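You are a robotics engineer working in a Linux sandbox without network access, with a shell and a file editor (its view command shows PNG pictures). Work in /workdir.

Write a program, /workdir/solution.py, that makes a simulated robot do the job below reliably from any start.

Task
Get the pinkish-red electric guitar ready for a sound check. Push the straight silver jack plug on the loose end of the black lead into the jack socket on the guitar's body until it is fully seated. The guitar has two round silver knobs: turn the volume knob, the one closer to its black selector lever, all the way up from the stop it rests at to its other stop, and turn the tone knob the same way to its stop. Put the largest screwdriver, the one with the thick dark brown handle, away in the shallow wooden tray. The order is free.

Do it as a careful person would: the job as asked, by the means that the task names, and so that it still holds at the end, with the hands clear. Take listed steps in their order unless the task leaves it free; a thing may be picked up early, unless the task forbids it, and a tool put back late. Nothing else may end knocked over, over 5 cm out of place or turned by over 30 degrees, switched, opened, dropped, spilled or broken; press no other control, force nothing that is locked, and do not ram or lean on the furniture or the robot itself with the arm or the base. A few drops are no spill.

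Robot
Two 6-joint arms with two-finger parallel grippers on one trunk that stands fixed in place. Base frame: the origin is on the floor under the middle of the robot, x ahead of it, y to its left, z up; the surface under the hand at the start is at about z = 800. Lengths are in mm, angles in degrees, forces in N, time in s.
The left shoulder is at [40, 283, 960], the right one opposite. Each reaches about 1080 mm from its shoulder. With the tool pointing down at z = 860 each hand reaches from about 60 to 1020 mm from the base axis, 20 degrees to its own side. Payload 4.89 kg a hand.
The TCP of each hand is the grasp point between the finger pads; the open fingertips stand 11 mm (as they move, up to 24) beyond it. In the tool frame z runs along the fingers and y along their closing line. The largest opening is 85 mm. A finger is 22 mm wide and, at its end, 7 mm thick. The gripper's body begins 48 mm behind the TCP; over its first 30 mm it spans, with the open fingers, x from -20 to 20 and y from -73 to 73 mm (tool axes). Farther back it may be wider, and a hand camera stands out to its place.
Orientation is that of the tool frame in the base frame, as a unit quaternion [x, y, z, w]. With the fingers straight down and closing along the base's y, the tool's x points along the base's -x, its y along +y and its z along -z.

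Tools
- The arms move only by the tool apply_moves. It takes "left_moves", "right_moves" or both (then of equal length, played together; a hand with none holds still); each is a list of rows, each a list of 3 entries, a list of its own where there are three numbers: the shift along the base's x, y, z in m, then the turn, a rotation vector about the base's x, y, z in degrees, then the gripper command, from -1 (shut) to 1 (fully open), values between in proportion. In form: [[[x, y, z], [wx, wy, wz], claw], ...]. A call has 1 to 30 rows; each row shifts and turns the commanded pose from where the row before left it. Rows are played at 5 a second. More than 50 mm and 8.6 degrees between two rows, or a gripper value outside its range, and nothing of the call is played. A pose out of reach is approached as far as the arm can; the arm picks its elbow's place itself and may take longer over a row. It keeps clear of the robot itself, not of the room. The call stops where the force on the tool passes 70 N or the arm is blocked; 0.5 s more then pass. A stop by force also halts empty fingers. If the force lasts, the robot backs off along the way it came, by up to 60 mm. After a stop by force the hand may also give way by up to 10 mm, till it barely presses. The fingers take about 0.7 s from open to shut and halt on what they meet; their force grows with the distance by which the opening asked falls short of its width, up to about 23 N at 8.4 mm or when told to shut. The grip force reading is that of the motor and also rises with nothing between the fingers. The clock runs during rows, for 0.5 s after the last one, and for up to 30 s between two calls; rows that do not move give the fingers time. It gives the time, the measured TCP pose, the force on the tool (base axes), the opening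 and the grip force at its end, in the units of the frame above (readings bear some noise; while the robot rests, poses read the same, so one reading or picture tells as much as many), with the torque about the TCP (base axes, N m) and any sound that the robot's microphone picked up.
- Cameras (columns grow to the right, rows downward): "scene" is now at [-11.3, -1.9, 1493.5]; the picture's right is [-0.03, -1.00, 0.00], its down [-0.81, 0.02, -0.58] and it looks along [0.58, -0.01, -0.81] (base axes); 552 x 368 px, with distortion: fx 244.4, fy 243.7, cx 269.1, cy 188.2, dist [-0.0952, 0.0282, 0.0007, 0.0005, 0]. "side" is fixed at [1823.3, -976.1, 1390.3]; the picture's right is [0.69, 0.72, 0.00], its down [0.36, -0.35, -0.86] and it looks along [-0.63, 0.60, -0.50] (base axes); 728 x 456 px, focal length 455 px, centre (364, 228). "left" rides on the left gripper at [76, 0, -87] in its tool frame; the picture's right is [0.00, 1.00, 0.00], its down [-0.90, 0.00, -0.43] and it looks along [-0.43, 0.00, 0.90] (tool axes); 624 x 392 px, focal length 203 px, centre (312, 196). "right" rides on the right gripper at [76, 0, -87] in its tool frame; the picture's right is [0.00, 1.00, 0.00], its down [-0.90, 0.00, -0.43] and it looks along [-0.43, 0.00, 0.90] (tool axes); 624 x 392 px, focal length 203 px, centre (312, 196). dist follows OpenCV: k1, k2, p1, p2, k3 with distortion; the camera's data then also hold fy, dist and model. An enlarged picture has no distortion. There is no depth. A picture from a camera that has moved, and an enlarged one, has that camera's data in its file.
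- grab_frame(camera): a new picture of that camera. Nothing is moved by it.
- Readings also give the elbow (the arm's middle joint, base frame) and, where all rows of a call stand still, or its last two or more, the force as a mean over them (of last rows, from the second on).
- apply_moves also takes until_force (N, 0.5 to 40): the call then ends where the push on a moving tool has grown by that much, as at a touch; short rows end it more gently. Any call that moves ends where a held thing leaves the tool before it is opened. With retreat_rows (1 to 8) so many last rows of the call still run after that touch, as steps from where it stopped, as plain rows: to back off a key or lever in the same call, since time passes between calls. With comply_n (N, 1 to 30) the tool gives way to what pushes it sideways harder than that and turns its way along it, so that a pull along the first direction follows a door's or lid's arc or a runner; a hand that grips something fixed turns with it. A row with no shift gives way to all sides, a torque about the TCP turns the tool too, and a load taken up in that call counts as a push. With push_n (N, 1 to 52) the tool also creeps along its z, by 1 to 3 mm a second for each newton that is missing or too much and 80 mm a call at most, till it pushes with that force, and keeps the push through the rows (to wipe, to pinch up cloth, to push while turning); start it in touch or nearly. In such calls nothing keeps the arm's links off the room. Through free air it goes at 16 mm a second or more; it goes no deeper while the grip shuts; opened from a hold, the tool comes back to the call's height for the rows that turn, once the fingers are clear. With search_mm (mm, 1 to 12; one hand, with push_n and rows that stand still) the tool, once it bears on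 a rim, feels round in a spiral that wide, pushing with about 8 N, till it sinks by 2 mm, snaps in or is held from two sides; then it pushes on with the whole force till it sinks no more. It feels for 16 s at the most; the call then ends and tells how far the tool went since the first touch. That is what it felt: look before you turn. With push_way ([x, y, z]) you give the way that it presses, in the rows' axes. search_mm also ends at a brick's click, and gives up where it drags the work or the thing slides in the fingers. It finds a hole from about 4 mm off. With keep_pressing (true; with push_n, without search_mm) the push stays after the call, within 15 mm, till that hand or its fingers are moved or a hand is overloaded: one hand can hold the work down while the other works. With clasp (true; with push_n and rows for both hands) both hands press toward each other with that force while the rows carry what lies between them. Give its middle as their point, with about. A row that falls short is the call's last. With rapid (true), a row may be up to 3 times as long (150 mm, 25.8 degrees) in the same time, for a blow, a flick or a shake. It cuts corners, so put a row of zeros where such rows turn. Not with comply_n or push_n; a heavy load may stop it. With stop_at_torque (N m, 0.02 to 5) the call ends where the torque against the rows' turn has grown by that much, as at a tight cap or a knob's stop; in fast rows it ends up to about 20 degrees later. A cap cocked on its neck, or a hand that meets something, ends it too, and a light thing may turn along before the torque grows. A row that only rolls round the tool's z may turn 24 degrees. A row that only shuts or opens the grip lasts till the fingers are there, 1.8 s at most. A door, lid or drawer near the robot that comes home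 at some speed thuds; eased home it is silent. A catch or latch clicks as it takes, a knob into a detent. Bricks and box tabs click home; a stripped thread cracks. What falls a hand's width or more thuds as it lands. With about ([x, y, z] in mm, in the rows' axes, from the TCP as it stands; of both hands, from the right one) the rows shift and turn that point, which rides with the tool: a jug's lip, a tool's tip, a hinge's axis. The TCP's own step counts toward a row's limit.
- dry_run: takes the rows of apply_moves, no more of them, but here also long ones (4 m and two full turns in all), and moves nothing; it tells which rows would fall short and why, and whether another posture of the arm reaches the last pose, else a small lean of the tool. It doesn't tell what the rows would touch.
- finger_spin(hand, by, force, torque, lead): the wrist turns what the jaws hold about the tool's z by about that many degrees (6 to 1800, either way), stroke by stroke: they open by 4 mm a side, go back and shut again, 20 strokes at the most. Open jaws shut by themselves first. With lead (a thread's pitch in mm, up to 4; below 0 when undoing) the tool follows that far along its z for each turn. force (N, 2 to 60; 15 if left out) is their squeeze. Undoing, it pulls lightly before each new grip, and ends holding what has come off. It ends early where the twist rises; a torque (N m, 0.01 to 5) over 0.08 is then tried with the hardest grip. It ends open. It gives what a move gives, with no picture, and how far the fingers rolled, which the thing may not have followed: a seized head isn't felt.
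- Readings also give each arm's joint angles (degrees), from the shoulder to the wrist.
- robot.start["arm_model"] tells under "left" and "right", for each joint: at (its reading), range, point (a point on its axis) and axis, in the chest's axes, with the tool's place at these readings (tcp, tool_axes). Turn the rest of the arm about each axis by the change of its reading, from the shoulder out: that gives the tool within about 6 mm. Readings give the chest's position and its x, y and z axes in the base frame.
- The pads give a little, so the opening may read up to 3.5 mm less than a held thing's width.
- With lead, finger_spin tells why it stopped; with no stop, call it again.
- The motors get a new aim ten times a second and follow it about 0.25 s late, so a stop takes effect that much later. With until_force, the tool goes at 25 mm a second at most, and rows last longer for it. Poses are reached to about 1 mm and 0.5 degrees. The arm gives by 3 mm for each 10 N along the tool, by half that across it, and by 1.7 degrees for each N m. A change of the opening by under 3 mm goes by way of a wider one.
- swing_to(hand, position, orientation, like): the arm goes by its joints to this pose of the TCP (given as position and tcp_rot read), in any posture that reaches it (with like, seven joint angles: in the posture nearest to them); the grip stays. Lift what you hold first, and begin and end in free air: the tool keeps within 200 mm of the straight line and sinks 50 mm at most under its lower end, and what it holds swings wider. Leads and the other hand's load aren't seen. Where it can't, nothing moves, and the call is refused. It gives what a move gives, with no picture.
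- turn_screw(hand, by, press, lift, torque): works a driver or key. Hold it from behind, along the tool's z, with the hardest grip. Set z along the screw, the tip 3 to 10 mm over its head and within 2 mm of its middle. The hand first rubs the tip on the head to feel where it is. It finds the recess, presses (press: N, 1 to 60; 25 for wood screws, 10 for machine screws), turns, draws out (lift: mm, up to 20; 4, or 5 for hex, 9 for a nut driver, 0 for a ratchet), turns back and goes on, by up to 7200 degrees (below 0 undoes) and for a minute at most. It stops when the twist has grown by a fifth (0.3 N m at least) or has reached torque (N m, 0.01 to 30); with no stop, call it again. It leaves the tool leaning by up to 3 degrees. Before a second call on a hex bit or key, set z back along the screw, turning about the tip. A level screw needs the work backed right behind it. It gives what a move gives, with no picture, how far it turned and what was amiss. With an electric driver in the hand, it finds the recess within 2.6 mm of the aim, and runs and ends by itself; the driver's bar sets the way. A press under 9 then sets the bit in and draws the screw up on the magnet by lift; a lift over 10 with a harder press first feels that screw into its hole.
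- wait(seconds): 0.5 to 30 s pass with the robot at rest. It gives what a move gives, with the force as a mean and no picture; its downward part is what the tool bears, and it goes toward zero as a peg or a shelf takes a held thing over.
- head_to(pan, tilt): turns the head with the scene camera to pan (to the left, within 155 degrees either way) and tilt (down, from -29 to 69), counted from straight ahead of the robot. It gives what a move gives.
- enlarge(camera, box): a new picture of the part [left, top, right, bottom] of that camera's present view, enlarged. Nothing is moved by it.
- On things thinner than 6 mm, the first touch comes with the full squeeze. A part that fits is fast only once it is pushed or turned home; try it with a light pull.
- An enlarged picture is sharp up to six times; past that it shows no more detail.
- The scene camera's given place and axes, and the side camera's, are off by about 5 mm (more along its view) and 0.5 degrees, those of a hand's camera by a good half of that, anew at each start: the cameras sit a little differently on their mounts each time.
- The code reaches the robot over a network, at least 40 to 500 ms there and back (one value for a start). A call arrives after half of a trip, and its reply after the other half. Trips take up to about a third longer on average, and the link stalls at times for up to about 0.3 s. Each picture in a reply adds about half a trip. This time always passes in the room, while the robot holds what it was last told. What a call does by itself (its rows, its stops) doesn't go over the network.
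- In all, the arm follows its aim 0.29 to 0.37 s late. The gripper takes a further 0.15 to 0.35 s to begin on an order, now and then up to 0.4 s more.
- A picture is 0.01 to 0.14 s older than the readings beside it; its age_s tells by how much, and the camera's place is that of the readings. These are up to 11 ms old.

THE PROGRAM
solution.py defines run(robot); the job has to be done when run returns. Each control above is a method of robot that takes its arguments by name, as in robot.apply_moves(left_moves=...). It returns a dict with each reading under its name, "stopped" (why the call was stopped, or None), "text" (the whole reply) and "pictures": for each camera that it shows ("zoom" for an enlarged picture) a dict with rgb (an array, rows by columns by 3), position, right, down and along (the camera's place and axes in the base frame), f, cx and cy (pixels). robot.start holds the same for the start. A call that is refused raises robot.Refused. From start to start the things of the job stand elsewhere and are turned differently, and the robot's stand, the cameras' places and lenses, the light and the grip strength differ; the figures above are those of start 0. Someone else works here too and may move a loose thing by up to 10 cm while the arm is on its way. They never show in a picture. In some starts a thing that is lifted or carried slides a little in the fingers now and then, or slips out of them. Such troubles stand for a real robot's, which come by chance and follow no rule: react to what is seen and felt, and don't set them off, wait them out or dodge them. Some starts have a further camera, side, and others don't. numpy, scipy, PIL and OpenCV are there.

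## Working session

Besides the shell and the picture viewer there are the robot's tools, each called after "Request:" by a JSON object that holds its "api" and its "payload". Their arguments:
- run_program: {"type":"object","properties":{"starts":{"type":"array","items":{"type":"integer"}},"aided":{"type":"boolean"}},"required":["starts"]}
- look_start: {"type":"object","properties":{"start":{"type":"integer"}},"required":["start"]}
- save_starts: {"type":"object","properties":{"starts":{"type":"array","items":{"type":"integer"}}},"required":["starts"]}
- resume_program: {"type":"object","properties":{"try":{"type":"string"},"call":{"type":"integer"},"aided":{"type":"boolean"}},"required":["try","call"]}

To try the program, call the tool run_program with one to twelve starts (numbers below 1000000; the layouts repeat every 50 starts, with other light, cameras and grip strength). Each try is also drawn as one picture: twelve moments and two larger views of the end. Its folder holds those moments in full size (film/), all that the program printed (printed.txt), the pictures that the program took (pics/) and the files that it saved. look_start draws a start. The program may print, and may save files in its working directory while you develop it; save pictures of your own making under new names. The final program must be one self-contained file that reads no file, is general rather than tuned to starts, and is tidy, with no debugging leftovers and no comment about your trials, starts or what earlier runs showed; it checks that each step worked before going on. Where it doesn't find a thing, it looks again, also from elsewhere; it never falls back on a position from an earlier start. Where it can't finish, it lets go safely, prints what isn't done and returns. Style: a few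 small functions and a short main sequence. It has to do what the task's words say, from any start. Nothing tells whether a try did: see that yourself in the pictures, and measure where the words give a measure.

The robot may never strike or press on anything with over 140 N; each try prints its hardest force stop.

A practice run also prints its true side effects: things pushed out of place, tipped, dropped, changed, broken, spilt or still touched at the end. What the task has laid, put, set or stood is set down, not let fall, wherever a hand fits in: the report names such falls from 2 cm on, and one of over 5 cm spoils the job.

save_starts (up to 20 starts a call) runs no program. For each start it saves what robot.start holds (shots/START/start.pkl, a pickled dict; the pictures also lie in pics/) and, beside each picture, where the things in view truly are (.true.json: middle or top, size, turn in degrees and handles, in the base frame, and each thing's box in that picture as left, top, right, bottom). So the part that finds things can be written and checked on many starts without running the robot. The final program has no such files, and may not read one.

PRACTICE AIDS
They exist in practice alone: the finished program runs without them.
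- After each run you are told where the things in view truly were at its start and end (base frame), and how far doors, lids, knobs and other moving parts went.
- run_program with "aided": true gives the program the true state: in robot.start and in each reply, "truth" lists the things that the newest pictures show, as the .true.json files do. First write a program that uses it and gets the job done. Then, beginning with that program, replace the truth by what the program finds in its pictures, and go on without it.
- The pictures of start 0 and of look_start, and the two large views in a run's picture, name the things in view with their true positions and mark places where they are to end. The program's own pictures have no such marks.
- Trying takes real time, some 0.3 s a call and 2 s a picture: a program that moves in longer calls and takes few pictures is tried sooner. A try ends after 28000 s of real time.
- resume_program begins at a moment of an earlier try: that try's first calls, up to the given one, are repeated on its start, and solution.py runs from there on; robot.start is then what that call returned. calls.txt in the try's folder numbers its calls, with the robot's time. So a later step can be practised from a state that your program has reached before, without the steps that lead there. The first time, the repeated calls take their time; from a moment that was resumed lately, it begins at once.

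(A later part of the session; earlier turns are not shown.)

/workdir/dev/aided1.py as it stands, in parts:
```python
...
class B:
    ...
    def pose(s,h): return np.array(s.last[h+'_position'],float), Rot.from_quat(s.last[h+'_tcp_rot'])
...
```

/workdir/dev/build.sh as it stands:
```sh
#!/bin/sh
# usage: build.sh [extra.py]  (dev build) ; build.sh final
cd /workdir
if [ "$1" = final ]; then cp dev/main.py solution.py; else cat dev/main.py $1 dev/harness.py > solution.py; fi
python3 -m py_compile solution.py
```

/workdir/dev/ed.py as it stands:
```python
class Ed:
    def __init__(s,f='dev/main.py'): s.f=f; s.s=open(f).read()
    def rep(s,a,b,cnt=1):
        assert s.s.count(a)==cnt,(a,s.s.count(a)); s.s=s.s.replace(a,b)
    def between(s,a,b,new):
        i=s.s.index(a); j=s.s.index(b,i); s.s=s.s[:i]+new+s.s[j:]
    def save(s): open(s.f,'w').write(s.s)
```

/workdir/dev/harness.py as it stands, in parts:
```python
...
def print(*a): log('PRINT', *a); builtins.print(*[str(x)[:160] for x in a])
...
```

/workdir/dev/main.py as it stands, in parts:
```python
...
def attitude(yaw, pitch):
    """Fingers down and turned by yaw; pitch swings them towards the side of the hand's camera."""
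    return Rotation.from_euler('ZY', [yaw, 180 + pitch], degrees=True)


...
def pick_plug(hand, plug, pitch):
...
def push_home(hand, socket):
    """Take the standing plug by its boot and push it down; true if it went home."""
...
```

```bash
cd /workdir; awk 'length>120{print FILENAME": "FNR": "length}' dev/main.py; python3 -m pyflakes dev/main.py 2>&1 | head; sed -n 345,425p dev/main.py; sed -n 555,680p dev/main.py
```

```text
dev/main.py: 189: 123
python3.13: No module named pyflakes
    def __init__(self, robot):
        self.robot, self.hands, self.views = robot, [Hand(robot, 'right'), Hand(robot, 'left')], []
        self.volume_rest, self.knob_way = None, CLOCKWISE
        self.plug_hand = self.plug_rest = None

    def park(self, but=None):
        for hand in self.hands:
            if hand is not but:
                hand.park()

    def survey(self):
        self.park()
        self.views = [(centre, head_view(self.robot, centre)) for centre in grid((480, 850), (-400, 0, 400), BENCH)]

    def nearest_hand(self, pose):
        return min(self.hands, key=lambda hand: hand.distance(pose))

    def sightings(self, shape):
        """Likely poses of a thing: as the head saw them, then as the hands see them from above."""
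        matches = [match for (x, y, _), view in self.views for match in view.search(shape, (x, y, shape.height), 260)]
        for match in sorted(matches, key=lambda match: -match.score)[:4]:
            if match.score > LIKELY:
                yield match.pose
        for hand in self.hands:
            for x, y, _ in grid((480, 680, 850), (150 * hand.sign, 480 * hand.sign)):
                self.park(but=hand)
                hand.travel(np.array([x, y, BENCH + 280]), 0)
                for match in hand.look().search(shape, (x, y, shape.height), 240)[:1]:
                    if match.score > SURE:
                        yield match.pose

    def find(self, shape, hand=None):
        """A hand (the nearest, unless given) that now stands above a thing, and the thing's pose."""
        for guess in self.sightings(shape):
            finder = hand or self.nearest_hand(guess)
            self.park(but=finder)
            with suppress(Trouble):
                return finder, measure(finder, shape, guess)
        raise Trouble(f'{shape.name} cannot be found within reach')


def close_look(hand, shape, pose, yaw):
    """A view of a thing from close above it, and the thing's pose in that view."""
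    hand.opening = hand.OPEN
    hand.move(pose[:3] + 80 * UP, yaw, 0)
    view = hand.look(zoom=shape is CONTROLS)
    return view, view.find(shape, pose, 45)


def measure(hand, shape, guess):
    """The mean of two opposite views is free of the error in the camera's mounting; their parallax gives the height."""
    hand.opening = hand.OPEN
    hand.travel(guess[:3] + 160 * UP, hand.yaw_for(guess, 0, 180, -90))
    pose = hand.look().find(shape, guess, least=SURE)
    looks = [close_look(hand, shape, pose, hand.yaw_for(pose, 0, 180, offset)) for offset in (-90, 90)]
    pairs = [[view.slide(seen, shape.height + rise) for view, seen in looks] for rise in range(-16, 70, 2)]
    first, second = min(pairs, key=lambda pair: np.linalg.norm((pair[1] - pair[0])[:2]))
    second[3] = nearest(second[3], first[3])
    if np.linalg.norm((second - first)[:2]) > 18 or abs(second[3] - first[3]) > 8:
        raise Trouble(f'two views of {shape.name} disagree')
    pose = (first + second) / 2
    if shape is CONTROLS or pose[2] < shape.height + 22:
        pose[2] = shape.height
    return pose


def still_there(hand, shape, pose):
    """A last look from between the open fingers."""
    view = hand.look()
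    if np.linalg.norm((view.slide(view.find(shape, pose, 12), pose[2]) - pose)[:2]) > 18:
        raise Trouble(f'{shape.name} has been moved')


def still_held(hand, shape):
    if not hand.holds():
        raise Trouble(f'{shape.name} has slipped out')


# ---------------------------------------------------------------- the screwdriver

CARRY = BENCH + 100
    turn_to_stop(hand, controls, TONE, rig.knob_way)
    # The fingers sweep close past the neighbouring knob, so make sure of the first one again.
    turn_to_stop(hand, controls, VOLUME, rig.knob_way, SHORT_STROKE)


# ---------------------------------------------------------------- the plug

PITCH = 45                          # pinched at this slant, the plug stands upright at the opposite one
PINCH = np.array([-6.4, 0, 18.6])   # where the barrel sits between the fingers, in the tool frame
BOOT = (-9.2, 0, 76)                # from the socket: the TCP when holding the standing plug by its rubber boot
SEATED = 64                         # that TCP's height over the socket is less than this once the plug is home
# Aims round the socket. The lead's pull leans the tip back towards the hand, so they lie mostly ahead.
AIMS = [(0.7, 0), (3.2, 0), (-1.8, 0), (5.7, 0), (1.5, 2.4), (1.5, -2.4), (8.2, 0)]


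def pinch_at(point, yaw, pitch):
    return point[:3] - attitude(yaw, pitch).apply(PINCH)


def pick_plug(hand, plug, pitch):
    yaw = hand.yaw_for(plug, 180, 360 if pitch else 180)
    grasp = pinch_at(plug, yaw, pitch)
    hand.opening = 30
    hand.travel(grasp + 60 * UP, yaw, pitch)
    if hand.lower(grasp[2] + 22, 6, step=5):
        raise Trouble('something is in the way of the fingers')
    hand.move(grasp + 22 * UP, yaw, pitch, within=1.5)
    still_there(hand, PLUG, plug)
    hand.lower(BENCH + 15, 3)
    if not 11.5 < hand.grip(0) < 14.5:
        raise Trouble('the fingers did not close on the barrel')
    hand.way_back = [(hand.position() + 60 * UP, yaw, pitch), (np.append(grasp[:2], BENCH + 215), yaw, 0)]
    for position, yaw, pitch in hand.way_back:
        hand.move(position, yaw, pitch, step=18)
        still_held(hand, PLUG)


def find_plug(rig):
    """The hand for the plug, and its pose. If it has fallen on the way, it is first taken back to where it lay."""
    hand, plug = rig.find(PLUG, rig.plug_hand)
    if rig.plug_hand is None:
        rig.plug_hand, rig.plug_rest = hand, plug
    if np.linalg.norm((plug - rig.plug_rest)[:2]) > 120:
        pick_plug(hand, plug, 0)
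        yaw = hand.angles()[0] + nearest(rig.plug_rest[3] - plug[3], 0)
        hand.way_back = [(rig.plug_rest[:3] + height * UP, yaw, 0) for height in (60, 200)]
        hand.let_go()
        plug = measure(hand, PLUG, rig.plug_rest)
    return hand, plug


def probe(hand, aim, yaw):
    """Lower the plug gently onto a point; true if its tip sinks in there."""
    touch = pinch_at(aim + TIP_LENGTH * UP, yaw, -PITCH)
    hand.move(touch + 8 * UP, yaw, -PITCH, step=20, within=1.2)
    still_held(hand, PLUG)
    for force, least_depth in ((5, 7), (8, 12)):
        bears = hand.steer(touch - 31 * UP, yaw, -PITCH, step=1.5, until_force=force, comply_n=1.5)
        if not bears or touch[2] - hand.position()[2] < least_depth:
            hand.rise(touch[2] + 10, step=8)
            return False
    return True


def enter_socket(hand, socket):
    yaw = socket[3]
    hand.move(pinch_at(socket[:3] + 160 * UP, yaw, -PITCH), yaw, -PITCH, step=20)
    still_held(hand, PLUG)
    if not any(probe(hand, place(socket, (*aim, 0))[0], yaw) for aim in AIMS):
        raise Trouble('the plug does not find the socket')
    hand.way_back = []


def push_home(hand, socket):
    """Take the standing plug by its boot and push it down; true if it went home."""
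    hand.grip(21)
    hand.move(place(socket, BOOT)[0], socket[3], -PITCH, step=10, within=1.5)
    if not 6.5 < hand.grip(0) < 11.5:
        return False
    for force in (26, 32, 38):
        bears = hand.lower(socket[2] + 40, force, step=3)
        deep = hand.position()[2] < socket[2] + SEATED and hand.read('gripper_width') < 12
        if 'snap' in hand.reply['text'] or (bears and deep):
            return True
    return False


def leave_plug(hand, socket):
    """Draw back level before rising, as the lead hangs over the fingers."""
    hand.grip(25)
    hand.move(place(np.append(hand.position(), socket[3]), (-60, 0, 0))[0], step=15)


def plug_in(rig):
    rig.survey()
    hand, plug = find_plug(rig)
    socket = shifted(rig.find(CONTROLS, hand)[1], SOCKET)
    socket[3] = hand.yaw_for(socket, 30)
    pick_plug(hand, plug, PITCH)
    enter_socket(hand, socket)
    seated = push_home(hand, socket)
    leave_plug(hand, socket)
    if not seated:
        raise Trouble('the plug did not go fully home')


# ---------------------------------------------------------------- the job

STEPS = {'putting the screwdriver away': stow_screwdriver, 'turning the knobs up': turn_knobs,
         'plugging the lead in': plug_in, 'clearing the hands': Rig.park}


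def attempt(name, rig):
    """Try a step until it has worked; each try begins by letting go and looking afresh."""
    for _ in range(10):
        try:
            STEPS[name](rig)
            return True
        except (Trouble, rig.robot.Refused) as trouble:
            print(f'While {name}: {trouble}')
    return False


def run(robot):
    rig = Rig(robot)
    undone = [name for name in STEPS if not attempt(name, rig)]
```

```bash
cd /workdir; grep -o '{"name": "goal[^}]*}' -r shots/0/pics/*.true.json start0/pics/*.json | head; python3 - <<'E'
import cv2
im=cv2.imread('/workdir/start0/pics/000_scene.png'); print(im.shape)
cv2.imwrite('/tmp/a.png',cv2.resize(im,None,fx=2.4,fy=2.4,interpolation=cv2.INTER_CUBIC))
E
```

```text
(368, 552, 3)
```

View /tmp/a.png

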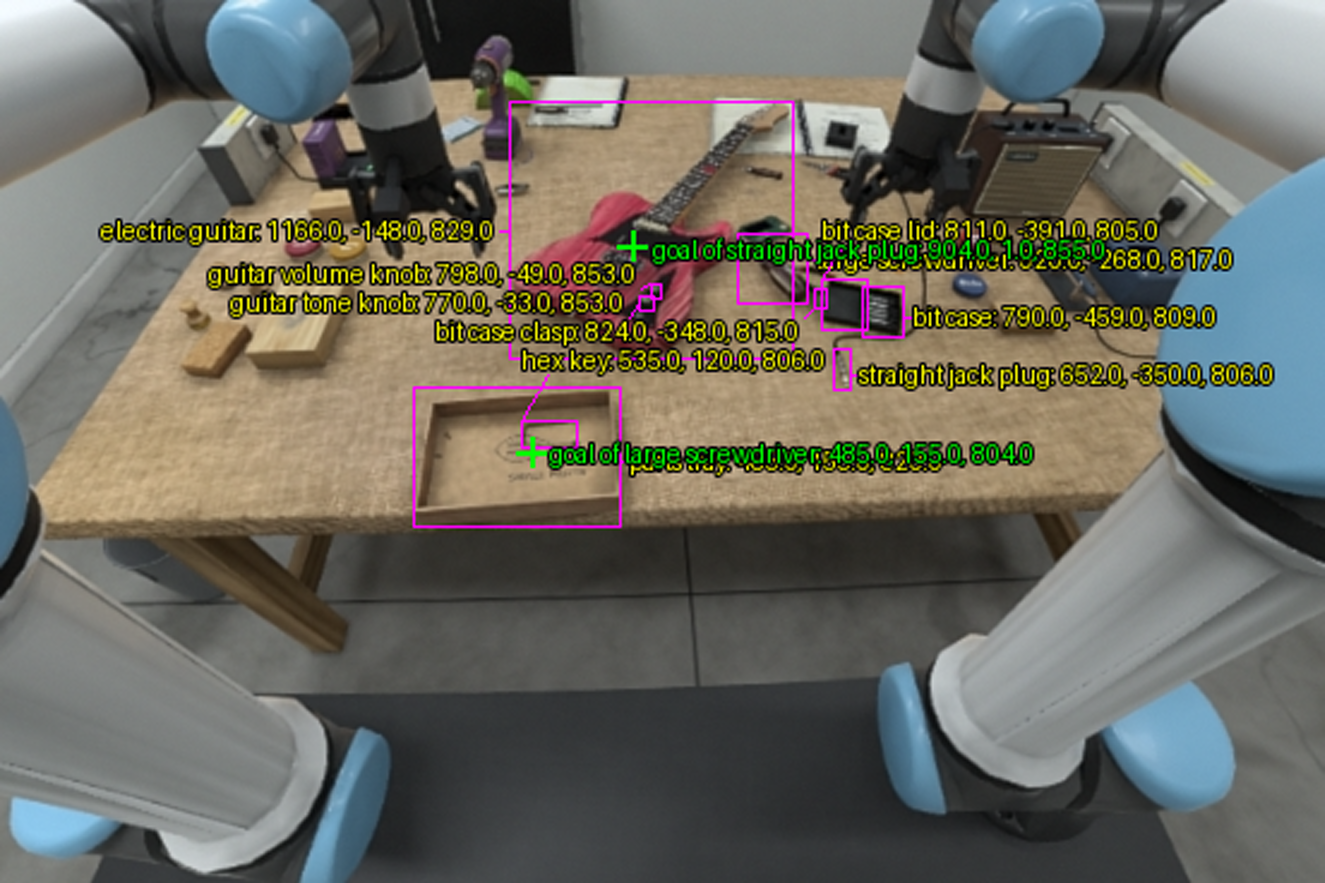

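```bash
cd /workdir; cat > /tmp/e.py <<'E'
import sys; sys.path.insert(0,'dev')
from ed import Ed
e=Ed()
e.rep("    seated = push_home(hand, socket)\n","    seated = any(push_home(hand, socket) for _ in range(3))\n")
e.rep('''            apart = (np.hypot(*(poses - pose)[:, :2].T) > 8 * shape.step) | (np.cos(np.radians(poses[:, 3] - pose[3])) < 0)
''','''            x, y, _, turn = (poses - pose).T
            apart = (np.hypot(x, y) > 8 * shape.step) | (np.cos(np.radians(turn)) < 0)
''')
e.rep('''def pick_plug(hand, plug, pitch):
''','''def pick_plug(hand, plug, pitch):
    """Pinch the barrel and lift it. Slanted fingers must point towards the tip; upright ones may face either way."""
''')
e.save()
E
python3 /tmp/e.py; awk 'length>120{print FILENAME": "FNR": "length}' dev/main.py; dev/build.sh; cat dev/show.sh; python3 -c "
import sys; sys.path.insert(0,'/workdir/dev'); import main as M, numpy as np
print(M.attitude(0,45).apply([0,0,1]), M.attitude(0,0).apply([1,0,0]))"
```

```text
#!/bin/sh
grep -v search $1/log.txt | sed 's/ tray:[^ ]*//; s/the force on the tool changed.*//; s/; the commanded.*//'
[-0.70710678  0.         -0.70710678] [-1.0000000e+00  0.0000000e+00 -1.2246468e-16]
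```

Request:
{"api": "run_program", "payload": {"starts": [81,82,83,84,73,74,57,75], "aided": true}}

```text
start 81: the program ran to its end; ended at 449 s after 192 calls; force stops 0; side effects: none; picture: runs/021_start81/film.png
truly, at the start (base frame, mm): straight jack plug middle [602.0, -400.0, 806.0], turned -90.0 degrees; electric guitar middle [1116.0, -198.0, 829.0], turned -30.0 degrees; guitar volume knob middle [748.0, -99.0, 853.0], turned to 0.0 degrees (shut 0.0, open 300.0); guitar tone knob middle [720.0, -83.0, 853.0], turned to 150.0 degrees (shut 0.0, open 300.0); large screwdriver middle [870.0, -318.0, 817.0], turned 24.0 degrees; parts tray top [455.0, 218.0, 804.0], turned 168.0 degrees; parts tray middle [455.0, 218.0, 820.0], turned 168.0 degrees; hex key middle [416.0, 265.0, 806.0], turned 171.0 degrees; pickup selector switch middle [778.0, -113.0, 858.0], turned to -28.0 degrees (shut -28.0, open 28.0); narrow slotted bit middle [712.0, -498.0, 807.0], turned -107.0 degrees; small cross-head bit middle [726.0, -503.0, 807.0], turned -107.0 degrees; bit case clasp middle [774.0, -398.0, 815.0], turned to -0.0 degrees (shut 90.0, open 0.0); bit case lid middle [761.0, -441.0, 805.0], turned to 0.0 degrees (shut 180.0, open 0.0); wide slotted bit middle [741.0, -507.0, 807.0], turned -107.0 degrees; bit case middle [740.0, -509.0, 809.0], turned -107.0 degrees
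truly, at the end (base frame, mm): straight jack plug middle [695.0, -71.0, 856.0], turned -86.0 degrees; electric guitar middle [1116.0, -198.0, 829.0], turned -30.0 degrees; guitar volume knob middle [747.0, -99.0, 853.0], turned to 300.0 degrees (shut 0.0, open 300.0); guitar tone knob middle [720.0, -83.0, 853.0], turned to 300.0 degrees (shut 0.0, open 300.0); large screwdriver middle [456.0, 221.0, 821.0], turned 78.0 degrees; parts tray top [455.0, 218.0, 804.0], turned 168.0 degrees; sanding block middle [680.0, 660.0, 815.0], turned -10.0 degrees; narrow slotted bit middle [712.0, -498.0, 807.0], turned -107.0 degrees; ash test board middle [740.0, 520.0, 821.0], turned 0.0 degrees; small cross-head bit middle [726.0, -503.0, 807.0], turned -107.0 degrees; bit case middle [740.0, -509.0, 809.0], turned -107.0 degrees; wide slotted bit middle [741.0, -507.0, 807.0], turned -107.0 degrees; volume pot on its jig middle [720.0, -770.0, 816.0], turned -90.0 degrees; large cross-head bit middle [755.0, -511.0, 807.0], turned -107.0 degrees; hex bit middle [769.0, -516.0, 807.0], turned -107.0 degrees; yellow felt pad middle [770.0, 740.0, 823.0], turned -90.0 degrees
truly, parts that move: guitar volume knob turns from 0 (shut) to 300 (open) degrees: 0 at the start, 0 to 300 on the way, 300 at the end; guitar tone knob turns from 0 (shut) to 300 (open) degrees: 150 at the start, 150 to 300 on the way, 300 at the end; pickup selector switch turns from -28 (shut) to 28 (open) degrees: -28 at the start, -28 to -28 on the way, -28 at the end; bit case clasp turns from 90 (shut) to 0 (open) degrees: -0 at the start, -0 to -0 on the way, -0 at the end; bit case lid turns from 180 (shut) to 0 (open) degrees: 0 at the start, 0 to 0 on the way, 0 at the end; diagonal pliers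 handle turns from 0 (shut) to -24 (open) degrees: 0 at the start, 0 to 0 on the way, 0 at the end; tuner key slides from 0 (shut) to 2 (open) mm: -0 at the start, -0 to -0 on the way, -0 at the end; neck pickup slides from -3 (shut) to 2 (open) mm: -0 at the start, -0 to -0 on the way, -0 at the end
Ready for the sound check.

start 82: the program ran to its end; ended at 398 s after 177 calls; force stops 0; side effects: none; picture: runs/021_start82/film.png
truly, at the start (base frame, mm): straight jack plug middle [652.0, -300.0, 806.0], turned -90.0 degrees; electric guitar middle [1166.0, -98.0, 829.0], turned -30.0 degrees; guitar volume knob middle [798.0, 1.0, 853.0], turned to 0.0 degrees (shut 0.0, open 300.0); guitar tone knob middle [770.0, 17.0, 853.0], turned to 150.0 degrees (shut 0.0, open 300.0); large screwdriver middle [920.0, -218.0, 817.0], turned 24.0 degrees; parts tray top [518.0, 180.0, 804.0], turned -180.0 degrees; parts tray middle [518.0, 180.0, 820.0], turned -180.0 degrees; hex key middle [470.0, 218.0, 806.0], turned -176.0 degrees; pickup spring middle [467.0, 67.0, 806.0], turned -136.0 degrees; pickup selector switch middle [828.0, -13.0, 858.0], turned to -28.0 degrees (shut -28.0, open 28.0); narrow slotted bit middle [762.0, -398.0, 807.0], turned -107.0 degrees; bit case clasp middle [824.0, -298.0, 815.0], turned to -0.0 degrees (shut 90.0, open 0.0); small cross-head bit middle [776.0, -403.0, 807.0], turned -107.0 degrees; bit case lid middle [811.0, -341.0, 805.0], turned to 0.0 degrees (shut 180.0, open 0.0); wide slotted bit middle [791.0, -407.0, 807.0], turned -107.0 degrees; bit case middle [790.0, -409.0, 809.0], turned -107.0 degrees
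truly, at the end (base frame, mm): straight jack plug middle [745.0, 30.0, 856.0], turned -86.0 degrees; electric guitar middle [1165.0, -98.0, 829.0], turned -30.0 degrees; guitar volume knob middle [797.0, 2.0, 853.0], turned to 300.0 degrees (shut 0.0, open 300.0); guitar tone knob middle [770.0, 18.0, 853.0], turned to 300.0 degrees (shut 0.0, open 300.0); large screwdriver middle [518.0, 184.0, 821.0], turned 90.0 degrees; parts tray top [518.0, 180.0, 804.0], turned -180.0 degrees; sanding block middle [730.0, 760.0, 815.0], turned -10.0 degrees; volume pot on its jig middle [770.0, -670.0, 816.0], turned -90.0 degrees; ash test board middle [790.0, 620.0, 821.0], turned 0.0 degrees
truly, parts that move: guitar volume knob turns from 0 (shut) to 300 (open) degrees: 0 at the start, 0 to 300 on the way, 300 at the end; guitar tone knob turns from 0 (shut) to 300 (open) degrees: 150 at the start, 150 to 300 on the way, 300 at the end; pickup selector switch turns from -28 (shut) to 28 (open) degrees: -28 at the start, -28 to -28 on the way, -28 at the end; bit case clasp turns from 90 (shut) to 0 (open) degrees: -0 at the start, -0 to -0 on the way, -0 at the end; bit case lid turns from 180 (shut) to 0 (open) degrees: 0 at the start, 0 to 0 on the way, 0 at the end; diagonal pliers handle turns from 0 (shut) to -24 (open) degrees: 0 at the start, 0 to 0 on the way, 0 at the end; tuner key slides from 0 (shut) to 2 (open) mm: -0 at the start, -0 to -0 on the way, -0 at the end; neck pickup slides from -3 (shut) to 2 (open) mm: -0 at the start, -0 to -0 on the way, -0 at the end
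Ready for the sound check.

start 83: the program ran to its end; ended at 441 s after 178 calls; force stops 0; side effects: none; picture: runs/021_start83/film.png
truly, at the start (base frame, mm): straight jack plug middle [602.0, -350.0, 806.0], turned -90.0 degrees; electric guitar middle [1116.0, -148.0, 829.0], turned -30.0 degrees; guitar volume knob middle [748.0, -49.0, 853.0], turned to 0.0 degrees (shut 0.0, open 300.0); guitar tone knob middle [720.0, -33.0, 853.0], turned to 150.0 degrees (shut 0.0, open 300.0); large screwdriver middle [870.0, -268.0, 817.0], turned 24.0 degrees; parts tray top [474.0, 344.0, 804.0], turned -2.0 degrees; hex key middle [520.0, 304.0, 806.0], turned 1.0 degrees; parts tray middle [474.0, 344.0, 820.0], turned -2.0 degrees; bit case clasp middle [774.0, -348.0, 815.0], turned to -0.0 degrees (shut 90.0, open 0.0)
truly, at the end (base frame, mm): straight jack plug middle [695.0, -21.0, 856.0], turned -89.0 degrees; electric guitar middle [1116.0, -148.0, 829.0], turned -30.0 degrees; guitar volume knob middle [747.0, -49.0, 853.0], turned to 300.0 degrees (shut 0.0, open 300.0); guitar tone knob middle [720.0, -33.0, 853.0], turned to 300.0 degrees (shut 0.0, open 300.0); large screwdriver middle [474.0, 350.0, 821.0], turned 88.0 degrees; parts tray top [474.0, 344.0, 804.0], turned -2.0 degrees; sanding block middle [680.0, 710.0, 815.0], turned -10.0 degrees; parts tray middle [474.0, 344.0, 820.0], turned -2.0 degrees; ash test board middle [740.0, 570.0, 821.0], turned 0.0 degrees; volume pot on its jig middle [720.0, -720.0, 816.0], turned -90.0 degrees; hex key middle [520.0, 304.0, 806.0], turned 1.0 degrees; narrow slotted bit middle [712.0, -448.0, 807.0], turned -107.0 degrees; small cross-head bit middle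 [726.0, -453.0, 807.0], turned -107.0 degrees; bit case middle [740.0, -459.0, 809.0], turned -107.0 degrees; wide slotted bit middle [740.0, -457.0, 807.0], turned -107.0 degrees; large cross-head bit middle [755.0, -462.0, 807.0], turned -107.0 degrees
truly, parts that move: guitar volume knob turns from 0 (shut) to 300 (open) degrees: 0 at the start, 0 to 300 on the way, 300 at the end; guitar tone knob turns from 0 (shut) to 300 (open) degrees: 150 at the start, 149.9 to 300 on the way, 300 at the end; bit case clasp turns from 90 (shut) to 0 (open) degrees: -0 at the start, -0 to -0 on the way, -0 at the end; diagonal pliers handle turns from 0 (shut) to -24 (open) degrees: 0 at the start, 0 to 0 on the way, 0 at the end; bit case lid turns from 180 (shut) to 0 (open) degrees: 0 at the start, 0 to 0 on the way, 0 at the end; tuner key slides from 0 (shut) to 2 (open) mm: -0 at the start, -0 to -0 on the way, -0 at the end; pickup selector switch turns from -28 (shut) to 28 (open) degrees: -28 at the start, -28 to -28 on the way, -28 at the end; neck pickup slides from -3 (shut) to 2 (open) mm: -0 at the start, -0 to -0 on the way, -0 at the end
Ready for the sound check.

start 84: the program ran to its end; ended at 406 s after 177 calls; force stops 0; side effects: none; picture: runs/021_start84/film.png
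truly, at the start (base frame, mm): straight jack plug middle [552.0, -350.0, 806.0], turned -90.0 degrees; electric guitar middle [1066.0, -148.0, 829.0], turned -30.0 degrees; guitar volume knob middle [698.0, -49.0, 853.0], turned to 0.0 degrees (shut 0.0, open 300.0); guitar tone knob middle [670.0, -33.0, 853.0], turned to 150.0 degrees (shut 0.0, open 300.0); large screwdriver middle [820.0, -268.0, 817.0], turned 24.0 degrees; parts tray top [429.0, 306.0, 804.0], turned 10.0 degrees; hex key middle [483.0, 277.0, 806.0], turned 13.0 degrees; parts tray middle [429.0, 306.0, 820.0], turned 10.0 degrees; narrow slotted bit middle [662.0, -448.0, 807.0], turned -107.0 degrees; bit case clasp middle [724.0, -348.0, 815.0], turned to -0.0 degrees (shut 90.0, open 0.0); small cross-head bit middle [676.0, -453.0, 807.0], turned -107.0 degrees; bit case lid middle [711.0, -391.0, 805.0], turned to 0.0 degrees (shut 180.0, open 0.0); wide slotted bit middle [690.0, -457.0, 807.0], turned -107.0 degrees; bit case middle [690.0, -459.0, 809.0], turned -107.0 degrees; large cross-head bit middle [705.0, -461.0, 807.0], turned -107.0 degrees; hex bit middle [719.0, -466.0, 807.0], turned -107.0 degrees
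truly, at the end (base frame, mm): straight jack plug middle [644.0, -21.0, 856.0], turned -89.0 degrees; electric guitar middle [1065.0, -148.0, 829.0], turned -30.0 degrees; guitar volume knob middle [697.0, -49.0, 853.0], turned to 300.0 degrees (shut 0.0, open 300.0); guitar tone knob middle [669.0, -33.0, 853.0], turned to 300.0 degrees (shut 0.0, open 300.0); large screwdriver middle [425.0, 311.0, 821.0], turned 101.0 degrees; parts tray top [429.0, 306.0, 804.0], turned 10.0 degrees; sanding block middle [630.0, 710.0, 815.0], turned -10.0 degrees; ash test board middle [690.0, 570.0, 821.0], turned 0.0 degrees; volume pot on its jig middle [670.0, -720.0, 816.0], turned -90.0 degrees; narrow slotted bit middle [662.0, -448.0, 807.0], turned -107.0 degrees; small cross-head bit middle [676.0, -453.0, 807.0], turned -107.0 degrees; bit case middle [690.0, -459.0, 809.0], turned -107.0 degrees; wide slotted bit middle [691.0, -457.0, 807.0], turned -107.0 degrees; parts tray middle [429.0, 306.0, 820.0], turned 10.0 degrees; large cross-head bit middle [705.0, -461.0, 807.0], turned -107.0 degrees; hex bit middle [719.0, -466.0, 807.0], turned -107.0 degrees
truly, parts that move: guitar volume knob turns from 0 (shut) to 300 (open) degrees: 0 at the start, 0 to 300 on the way, 300 at the end; guitar tone knob turns from 0 (shut) to 300 (open) degrees: 150 at the start, 150 to 300 on the way, 300 at the end; bit case clasp turns from 90 (shut) to 0 (open) degrees: -0 at the start, -0 to -0 on the way, -0 at the end; bit case lid turns from 180 (shut) to 0 (open) degrees: 0 at the start, 0 to 0 on the way, 0 at the end; diagonal pliers handle turns from 0 (shut) to -24 (open) degrees: 0 at the start, 0 to 0 on the way, 0 at the end; tuner key slides from 0 (shut)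 to 2 (open) mm: -0 at the start, -0 to -0 on the way, -0 at the end; pickup selector switch turns from -28 (shut) to 28 (open) degrees: -28 at the start, -28 to -28 on the way, -28 at the end; neck pickup slides from -3 (shut) to 2 (open) mm: -0 at the start, -0 to -0 on the way, -0 at the end
Ready for the sound check.

start 73: the program ran to its end; ended at 400 s after 176 calls; force stops 0; side effects: none; picture: runs/021_start73/film.png
truly, at the start (base frame, mm): straight jack plug middle [652.0, -400.0, 806.0], turned -90.0 degrees; electric guitar middle [1166.0, -198.0, 829.0], turned -30.0 degrees; guitar volume knob middle [798.0, -99.0, 853.0], turned to 0.0 degrees (shut 0.0, open 300.0); guitar tone knob middle [770.0, -83.0, 853.0], turned to 150.0 degrees (shut 0.0, open 300.0); large screwdriver middle [920.0, -318.0, 817.0], turned 24.0 degrees; parts tray top [531.0, 153.0, 804.0], turned 180.0 degrees; parts tray middle [531.0, 153.0, 820.0], turned 180.0 degrees; hex key middle [483.0, 191.0, 806.0], turned -177.0 degrees
truly, at the end (base frame, mm): straight jack plug middle [745.0, -71.0, 856.0], turned -86.0 degrees; electric guitar middle [1165.0, -198.0, 829.0], turned -30.0 degrees; guitar volume knob middle [797.0, -99.0, 853.0], turned to 300.0 degrees (shut 0.0, open 300.0); guitar tone knob middle [769.0, -83.0, 853.0], turned to 300.0 degrees (shut 0.0, open 300.0); large screwdriver middle [533.0, 153.0, 821.0], turned 91.0 degrees; parts tray top [531.0, 153.0, 804.0], turned 180.0 degrees; sanding block middle [730.0, 660.0, 815.0], turned -10.0 degrees; narrow slotted bit middle [762.0, -498.0, 807.0], turned -107.0 degrees; ash test board middle [790.0, 520.0, 821.0], turned 0.0 degrees
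truly, parts that move: guitar volume knob turns from 0 (shut) to 300 (open) degrees: 0 at the start, 0 to 300 on the way, 300 at the end; guitar tone knob turns from 0 (shut) to 300 (open) degrees: 150 at the start, 150 to 300 on the way, 300 at the end; bit case clasp turns from 90 (shut) to 0 (open) degrees: -0 at the start, -0 to -0 on the way, -0 at the end; diagonal pliers handle turns from 0 (shut) to -24 (open) degrees: 0 at the start, 0 to 0 on the way, 0 at the end; bit case lid turns from 180 (shut) to 0 (open) degrees: 0 at the start, 0 to 0 on the way, 0 at the end; tuner key slides from 0 (shut) to 2 (open) mm: -0 at the start, -0 to -0 on the way, -0 at the end; pickup selector switch turns from -28 (shut) to 28 (open) degrees: -28 at the start, -28 to -28 on the way, -28 at the end; neck pickup slides from -3 (shut) to 2 (open) mm: -0 at the start, -0 to -0 on the way, -0 at the end
Ready for the sound check.

start 74: the program ran to its end; ended at 375 s after 178 calls; force stops 0; side effects: none; picture: runs/021_start74/film.png
truly, at the start (base frame, mm): straight jack plug middle [602.0, -300.0, 806.0], turned -90.0 degrees; electric guitar middle [1116.0, -98.0, 829.0], turned -30.0 degrees; guitar volume knob middle [748.0, 1.0, 853.0], turned to 0.0 degrees (shut 0.0, open 300.0); guitar tone knob middle [720.0, 17.0, 853.0], turned to 150.0 degrees (shut 0.0, open 300.0); large screwdriver middle [870.0, -218.0, 817.0], turned 24.0 degrees; parts tray top [447.0, 257.0, 804.0], turned -20.0 degrees; hex key middle [479.0, 205.0, 806.0], turned -16.0 degrees; parts tray middle [447.0, 257.0, 820.0], turned -20.0 degrees; bit case clasp middle [774.0, -298.0, 815.0], turned to -0.0 degrees (shut 90.0, open 0.0); narrow slotted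 bit middle [712.0, -398.0, 807.0], turned -107.0 degrees; bit case lid middle [761.0, -341.0, 805.0], turned to 0.0 degrees (shut 180.0, open 0.0); small cross-head bit middle [726.0, -403.0, 807.0], turned -107.0 degrees; wide slotted bit middle [741.0, -407.0, 807.0], turned -107.0 degrees; bit case middle [740.0, -409.0, 809.0], turned -107.0 degrees; large cross-head bit middle [755.0, -412.0, 807.0], turned -107.0 degrees; hex bit middle [769.0, -416.0, 807.0], turned -107.0 degrees
truly, at the end (base frame, mm): straight jack plug middle [695.0, 29.0, 856.0], turned -86.0 degrees; electric guitar middle [1116.0, -98.0, 829.0], turned -30.0 degrees; guitar volume knob middle [748.0, 1.0, 853.0], turned to 300.0 degrees (shut 0.0, open 300.0); guitar tone knob middle [720.0, 17.0, 853.0], turned to 300.0 degrees (shut 0.0, open 300.0); large screwdriver middle [450.0, 263.0, 821.0], turned 72.0 degrees; parts tray top [447.0, 257.0, 804.0], turned -20.0 degrees; sanding block middle [680.0, 760.0, 815.0], turned -10.0 degrees; volume pot on its jig middle [720.0, -670.0, 816.0], turned -90.0 degrees; ash test board middle [740.0, 620.0, 821.0], turned 0.0 degrees; narrow slotted bit middle [712.0, -398.0, 807.0], turned -107.0 degrees; parts tray middle [447.0, 257.0, 820.0], turned -20.0 degrees
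truly, parts that move: guitar volume knob turns from 0 (shut) to 300 (open) degrees: 0 at the start, 0 to 300 on the way, 300 at the end; guitar tone knob turns from 0 (shut) to 300 (open) degrees: 150 at the start, 150 to 300 on the way, 300 at the end; bit case clasp turns from 90 (shut) to 0 (open) degrees: -0 at the start, -0 to -0 on the way, -0 at the end; bit case lid turns from 180 (shut) to 0 (open) degrees: 0 at the start, 0 to 0 on the way, 0 at the end; diagonal pliers handle turns from 0 (shut) to -24 (open) degrees: 0 at the start, 0 to 0 on the way, 0 at the end; tuner key slides from 0 (shut) to 2 (open) mm: -0 at the start, -0 to -0 on the way, -0 at the end; pickup selector switch turns from -28 (shut) to 28 (open) degrees: -28 at the start, -28 to -28 on the way, -28 at the end; neck pickup slides from -3 (shut) to 2 (open) mm: -0 at the start, -0 to -0 on the way, -0 at the end
Ready for the sound check.

start 57: the program ran to its end; ended at 383 s after 177 calls; force stops 0; side effects: none; picture: runs/021_start57/film.png
truly, at the start (base frame, mm): straight jack plug middle [552.0, -400.0, 806.0], turned -90.0 degrees; electric guitar middle [1066.0, -198.0, 829.0], turned -30.0 degrees; guitar volume knob middle [698.0, -99.0, 853.0], turned to 0.0 degrees (shut 0.0, open 300.0); guitar tone knob middle [670.0, -83.0, 853.0], turned to 150.0 degrees (shut 0.0, open 300.0); large screwdriver middle [820.0, -318.0, 817.0], turned 24.0 degrees; parts tray top [435.0, 107.0, 804.0], turned 180.0 degrees; parts tray middle [435.0, 107.0, 820.0], turned 180.0 degrees; narrow slotted bit middle [662.0, -498.0, 807.0], turned -107.0 degrees; hex key middle [387.0, 145.0, 806.0], turned -177.0 degrees; small cross-head bit middle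 [676.0, -503.0, 807.0], turned -107.0 degrees; wide slotted bit middle [690.0, -507.0, 807.0], turned -107.0 degrees; bit case middle [690.0, -509.0, 809.0], turned -107.0 degrees; pickup selector switch middle [727.0, -113.0, 858.0], turned to -28.0 degrees (shut -28.0, open 28.0); bit case clasp middle [724.0, -398.0, 815.0], turned to -0.0 degrees (shut 90.0, open 0.0); bit case lid middle [711.0, -441.0, 805.0], turned to 0.0 degrees (shut 180.0, open 0.0); large cross-head bit middle [705.0, -511.0, 807.0], turned -107.0 degrees
truly, at the end (base frame, mm): straight jack plug middle [644.0, -71.0, 856.0], turned -87.0 degrees; electric guitar middle [1065.0, -198.0, 829.0], turned -30.0 degrees; guitar volume knob middle [697.0, -99.0, 853.0], turned to 300.0 degrees (shut 0.0, open 300.0); guitar tone knob middle [669.0, -83.0, 853.0], turned to 300.0 degrees (shut 0.0, open 300.0); large screwdriver middle [437.0, 112.0, 821.0], turned 90.0 degrees; parts tray top [435.0, 107.0, 804.0], turned 180.0 degrees; sanding block middle [630.0, 660.0, 815.0], turned -10.0 degrees; ash test board middle [690.0, 520.0, 821.0], turned 0.0 degrees; narrow slotted bit middle [662.0, -498.0, 807.0], turned -107.0 degrees; small cross-head bit middle [676.0, -503.0, 807.0], turned -107.0 degrees; bit case middle [690.0, -509.0, 809.0], turned -107.0 degrees; wide slotted bit middle [690.0, -507.0, 807.0], turned -107.0 degrees; large cross-head bit middle [705.0, -511.0, 807.0], turned -107.0 degrees; volume pot on its jig middle [670.0, -770.0, 816.0], turned -90.0 degrees; hex bit middle [719.0, -516.0, 807.0], turned -107.0 degrees; yellow felt pad middle [720.0, 740.0, 823.0], turned -90.0 degrees
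truly, parts that move: guitar volume knob turns from 0 (shut) to 300 (open) degrees: 0 at the start, 0 to 300 on the way, 300 at the end; guitar tone knob turns from 0 (shut) to 300 (open) degrees: 150 at the start, 142.5 to 300 on the way, 300 at the end; pickup selector switch turns from -28 (shut) to 28 (open) degrees: -28 at the start, -28 to -28 on the way, -28 at the end; bit case clasp turns from 90 (shut) to 0 (open) degrees: -0 at the start, -0 to -0 on the way, -0 at the end; bit case lid turns from 180 (shut) to 0 (open) degrees: 0 at the start, 0 to 0 on the way, 0 at the end; diagonal pliers handle turns from 0 (shut) to -24 (open) degrees: 0 at the start, 0 to 0 on the way, 0 at the end; tuner key slides from 0 (shut) to 2 (open) mm: -0 at the start, -0 to -0 on the way, -0 at the end; neck pickup slides from -3 (shut) to 2 (open) mm: -0 at the start, -0 to -0 on the way, -0 at the end
Ready for the sound check.

start 75: the program ran to its end; ended at 384 s after 179 calls; force stops 0; side effects: none; picture: runs/021_start75/film.png
truly, at the start (base frame, mm): straight jack plug middle [602.0, -350.0, 806.0], turned -90.0 degrees; electric guitar middle [1116.0, -148.0, 829.0], turned -30.0 degrees; guitar volume knob middle [748.0, -49.0, 853.0], turned to 0.0 degrees (shut 0.0, open 300.0); guitar tone knob middle [720.0, -33.0, 853.0], turned to 150.0 degrees (shut 0.0, open 300.0); large screwdriver middle [870.0, -268.0, 817.0], turned 24.0 degrees; parts tray top [444.0, 173.0, 804.0], turned -15.0 degrees; narrow slotted bit middle [712.0, -448.0, 807.0], turned -107.0 degrees; small cross-head bit middle [726.0, -453.0, 807.0], turned -107.0 degrees; bit case clasp middle [774.0, -348.0, 815.0], turned to -0.0 degrees (shut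 90.0, open 0.0); wide slotted bit middle [740.0, -457.0, 807.0], turned -107.0 degrees; bit case lid middle [761.0, -391.0, 805.0], turned to 0.0 degrees (shut 180.0, open 0.0); bit case middle [740.0, -459.0, 809.0], turned -107.0 degrees; large cross-head bit middle [755.0, -462.0, 807.0], turned -107.0 degrees; hex bit middle [769.0, -466.0, 807.0], turned -107.0 degrees; parts tray middle [444.0, 173.0, 820.0], turned -15.0 degrees; hex key middle [480.0, 124.0, 806.0], turned -12.0 degrees
truly, at the end (base frame, mm): straight jack plug middle [694.0, -21.0, 856.0], turned -87.0 degrees; electric guitar middle [1116.0, -148.0, 829.0], turned -30.0 degrees; guitar volume knob middle [747.0, -49.0, 853.0], turned to 300.0 degrees (shut 0.0, open 300.0); guitar tone knob middle [720.0, -33.0, 853.0], turned to 300.0 degrees (shut 0.0, open 300.0); large screwdriver middle [447.0, 173.0, 821.0], turned 75.0 degrees; parts tray top [444.0, 173.0, 804.0], turned -15.0 degrees; sanding block middle [680.0, 710.0, 815.0], turned -10.0 degrees; ash test board middle [740.0, 570.0, 821.0], turned 0.0 degrees; volume pot on its jig middle [720.0, -720.0, 816.0], turned -90.0 degrees; narrow slotted bit middle [712.0, -448.0, 807.0], turned -107.0 degrees; small cross-head bit middle [726.0, -453.0, 807.0], turned -107.0 degrees; bit case middle [740.0, -459.0, 809.0], turned -107.0 degrees; wide slotted bit middle [741.0, -457.0, 807.0], turned -107.0 degrees; large cross-head bit middle [755.0, -461.0, 807.0], turned -107.0 degrees
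truly, parts that move: guitar volume knob turns from 0 (shut) to 300 (open) degrees: 0 at the start, 0 to 300 on the way, 300 at the end; guitar tone knob turns from 0 (shut) to 300 (open) degrees: 150 at the start, 150 to 300 on the way, 300 at the end; bit case clasp turns from 90 (shut) to 0 (open) degrees: -0 at the start, -0 to -0 on the way, -0 at the end; bit case lid turns from 180 (shut) to 0 (open) degrees: 0 at the start, 0 to 0 on the way, 0 at the end; diagonal pliers handle turns from 0 (shut) to -24 (open) degrees: 0 at the start, 0 to 0 on the way, 0 at the end; pickup selector switch turns from -28 (shut) to 28 (open) degrees: -28 at the start, -28 to -28 on the way, -28 at the end; tuner key slides from 0 (shut) to 2 (open) mm: -0 at the start, -0 to -0 on the way, -0 at the end; neck pickup slides from -3 (shut) to 2 (open) mm: -0 at the start, -0 to -0 on the way, -0 at the end
Ready for the sound check.
```

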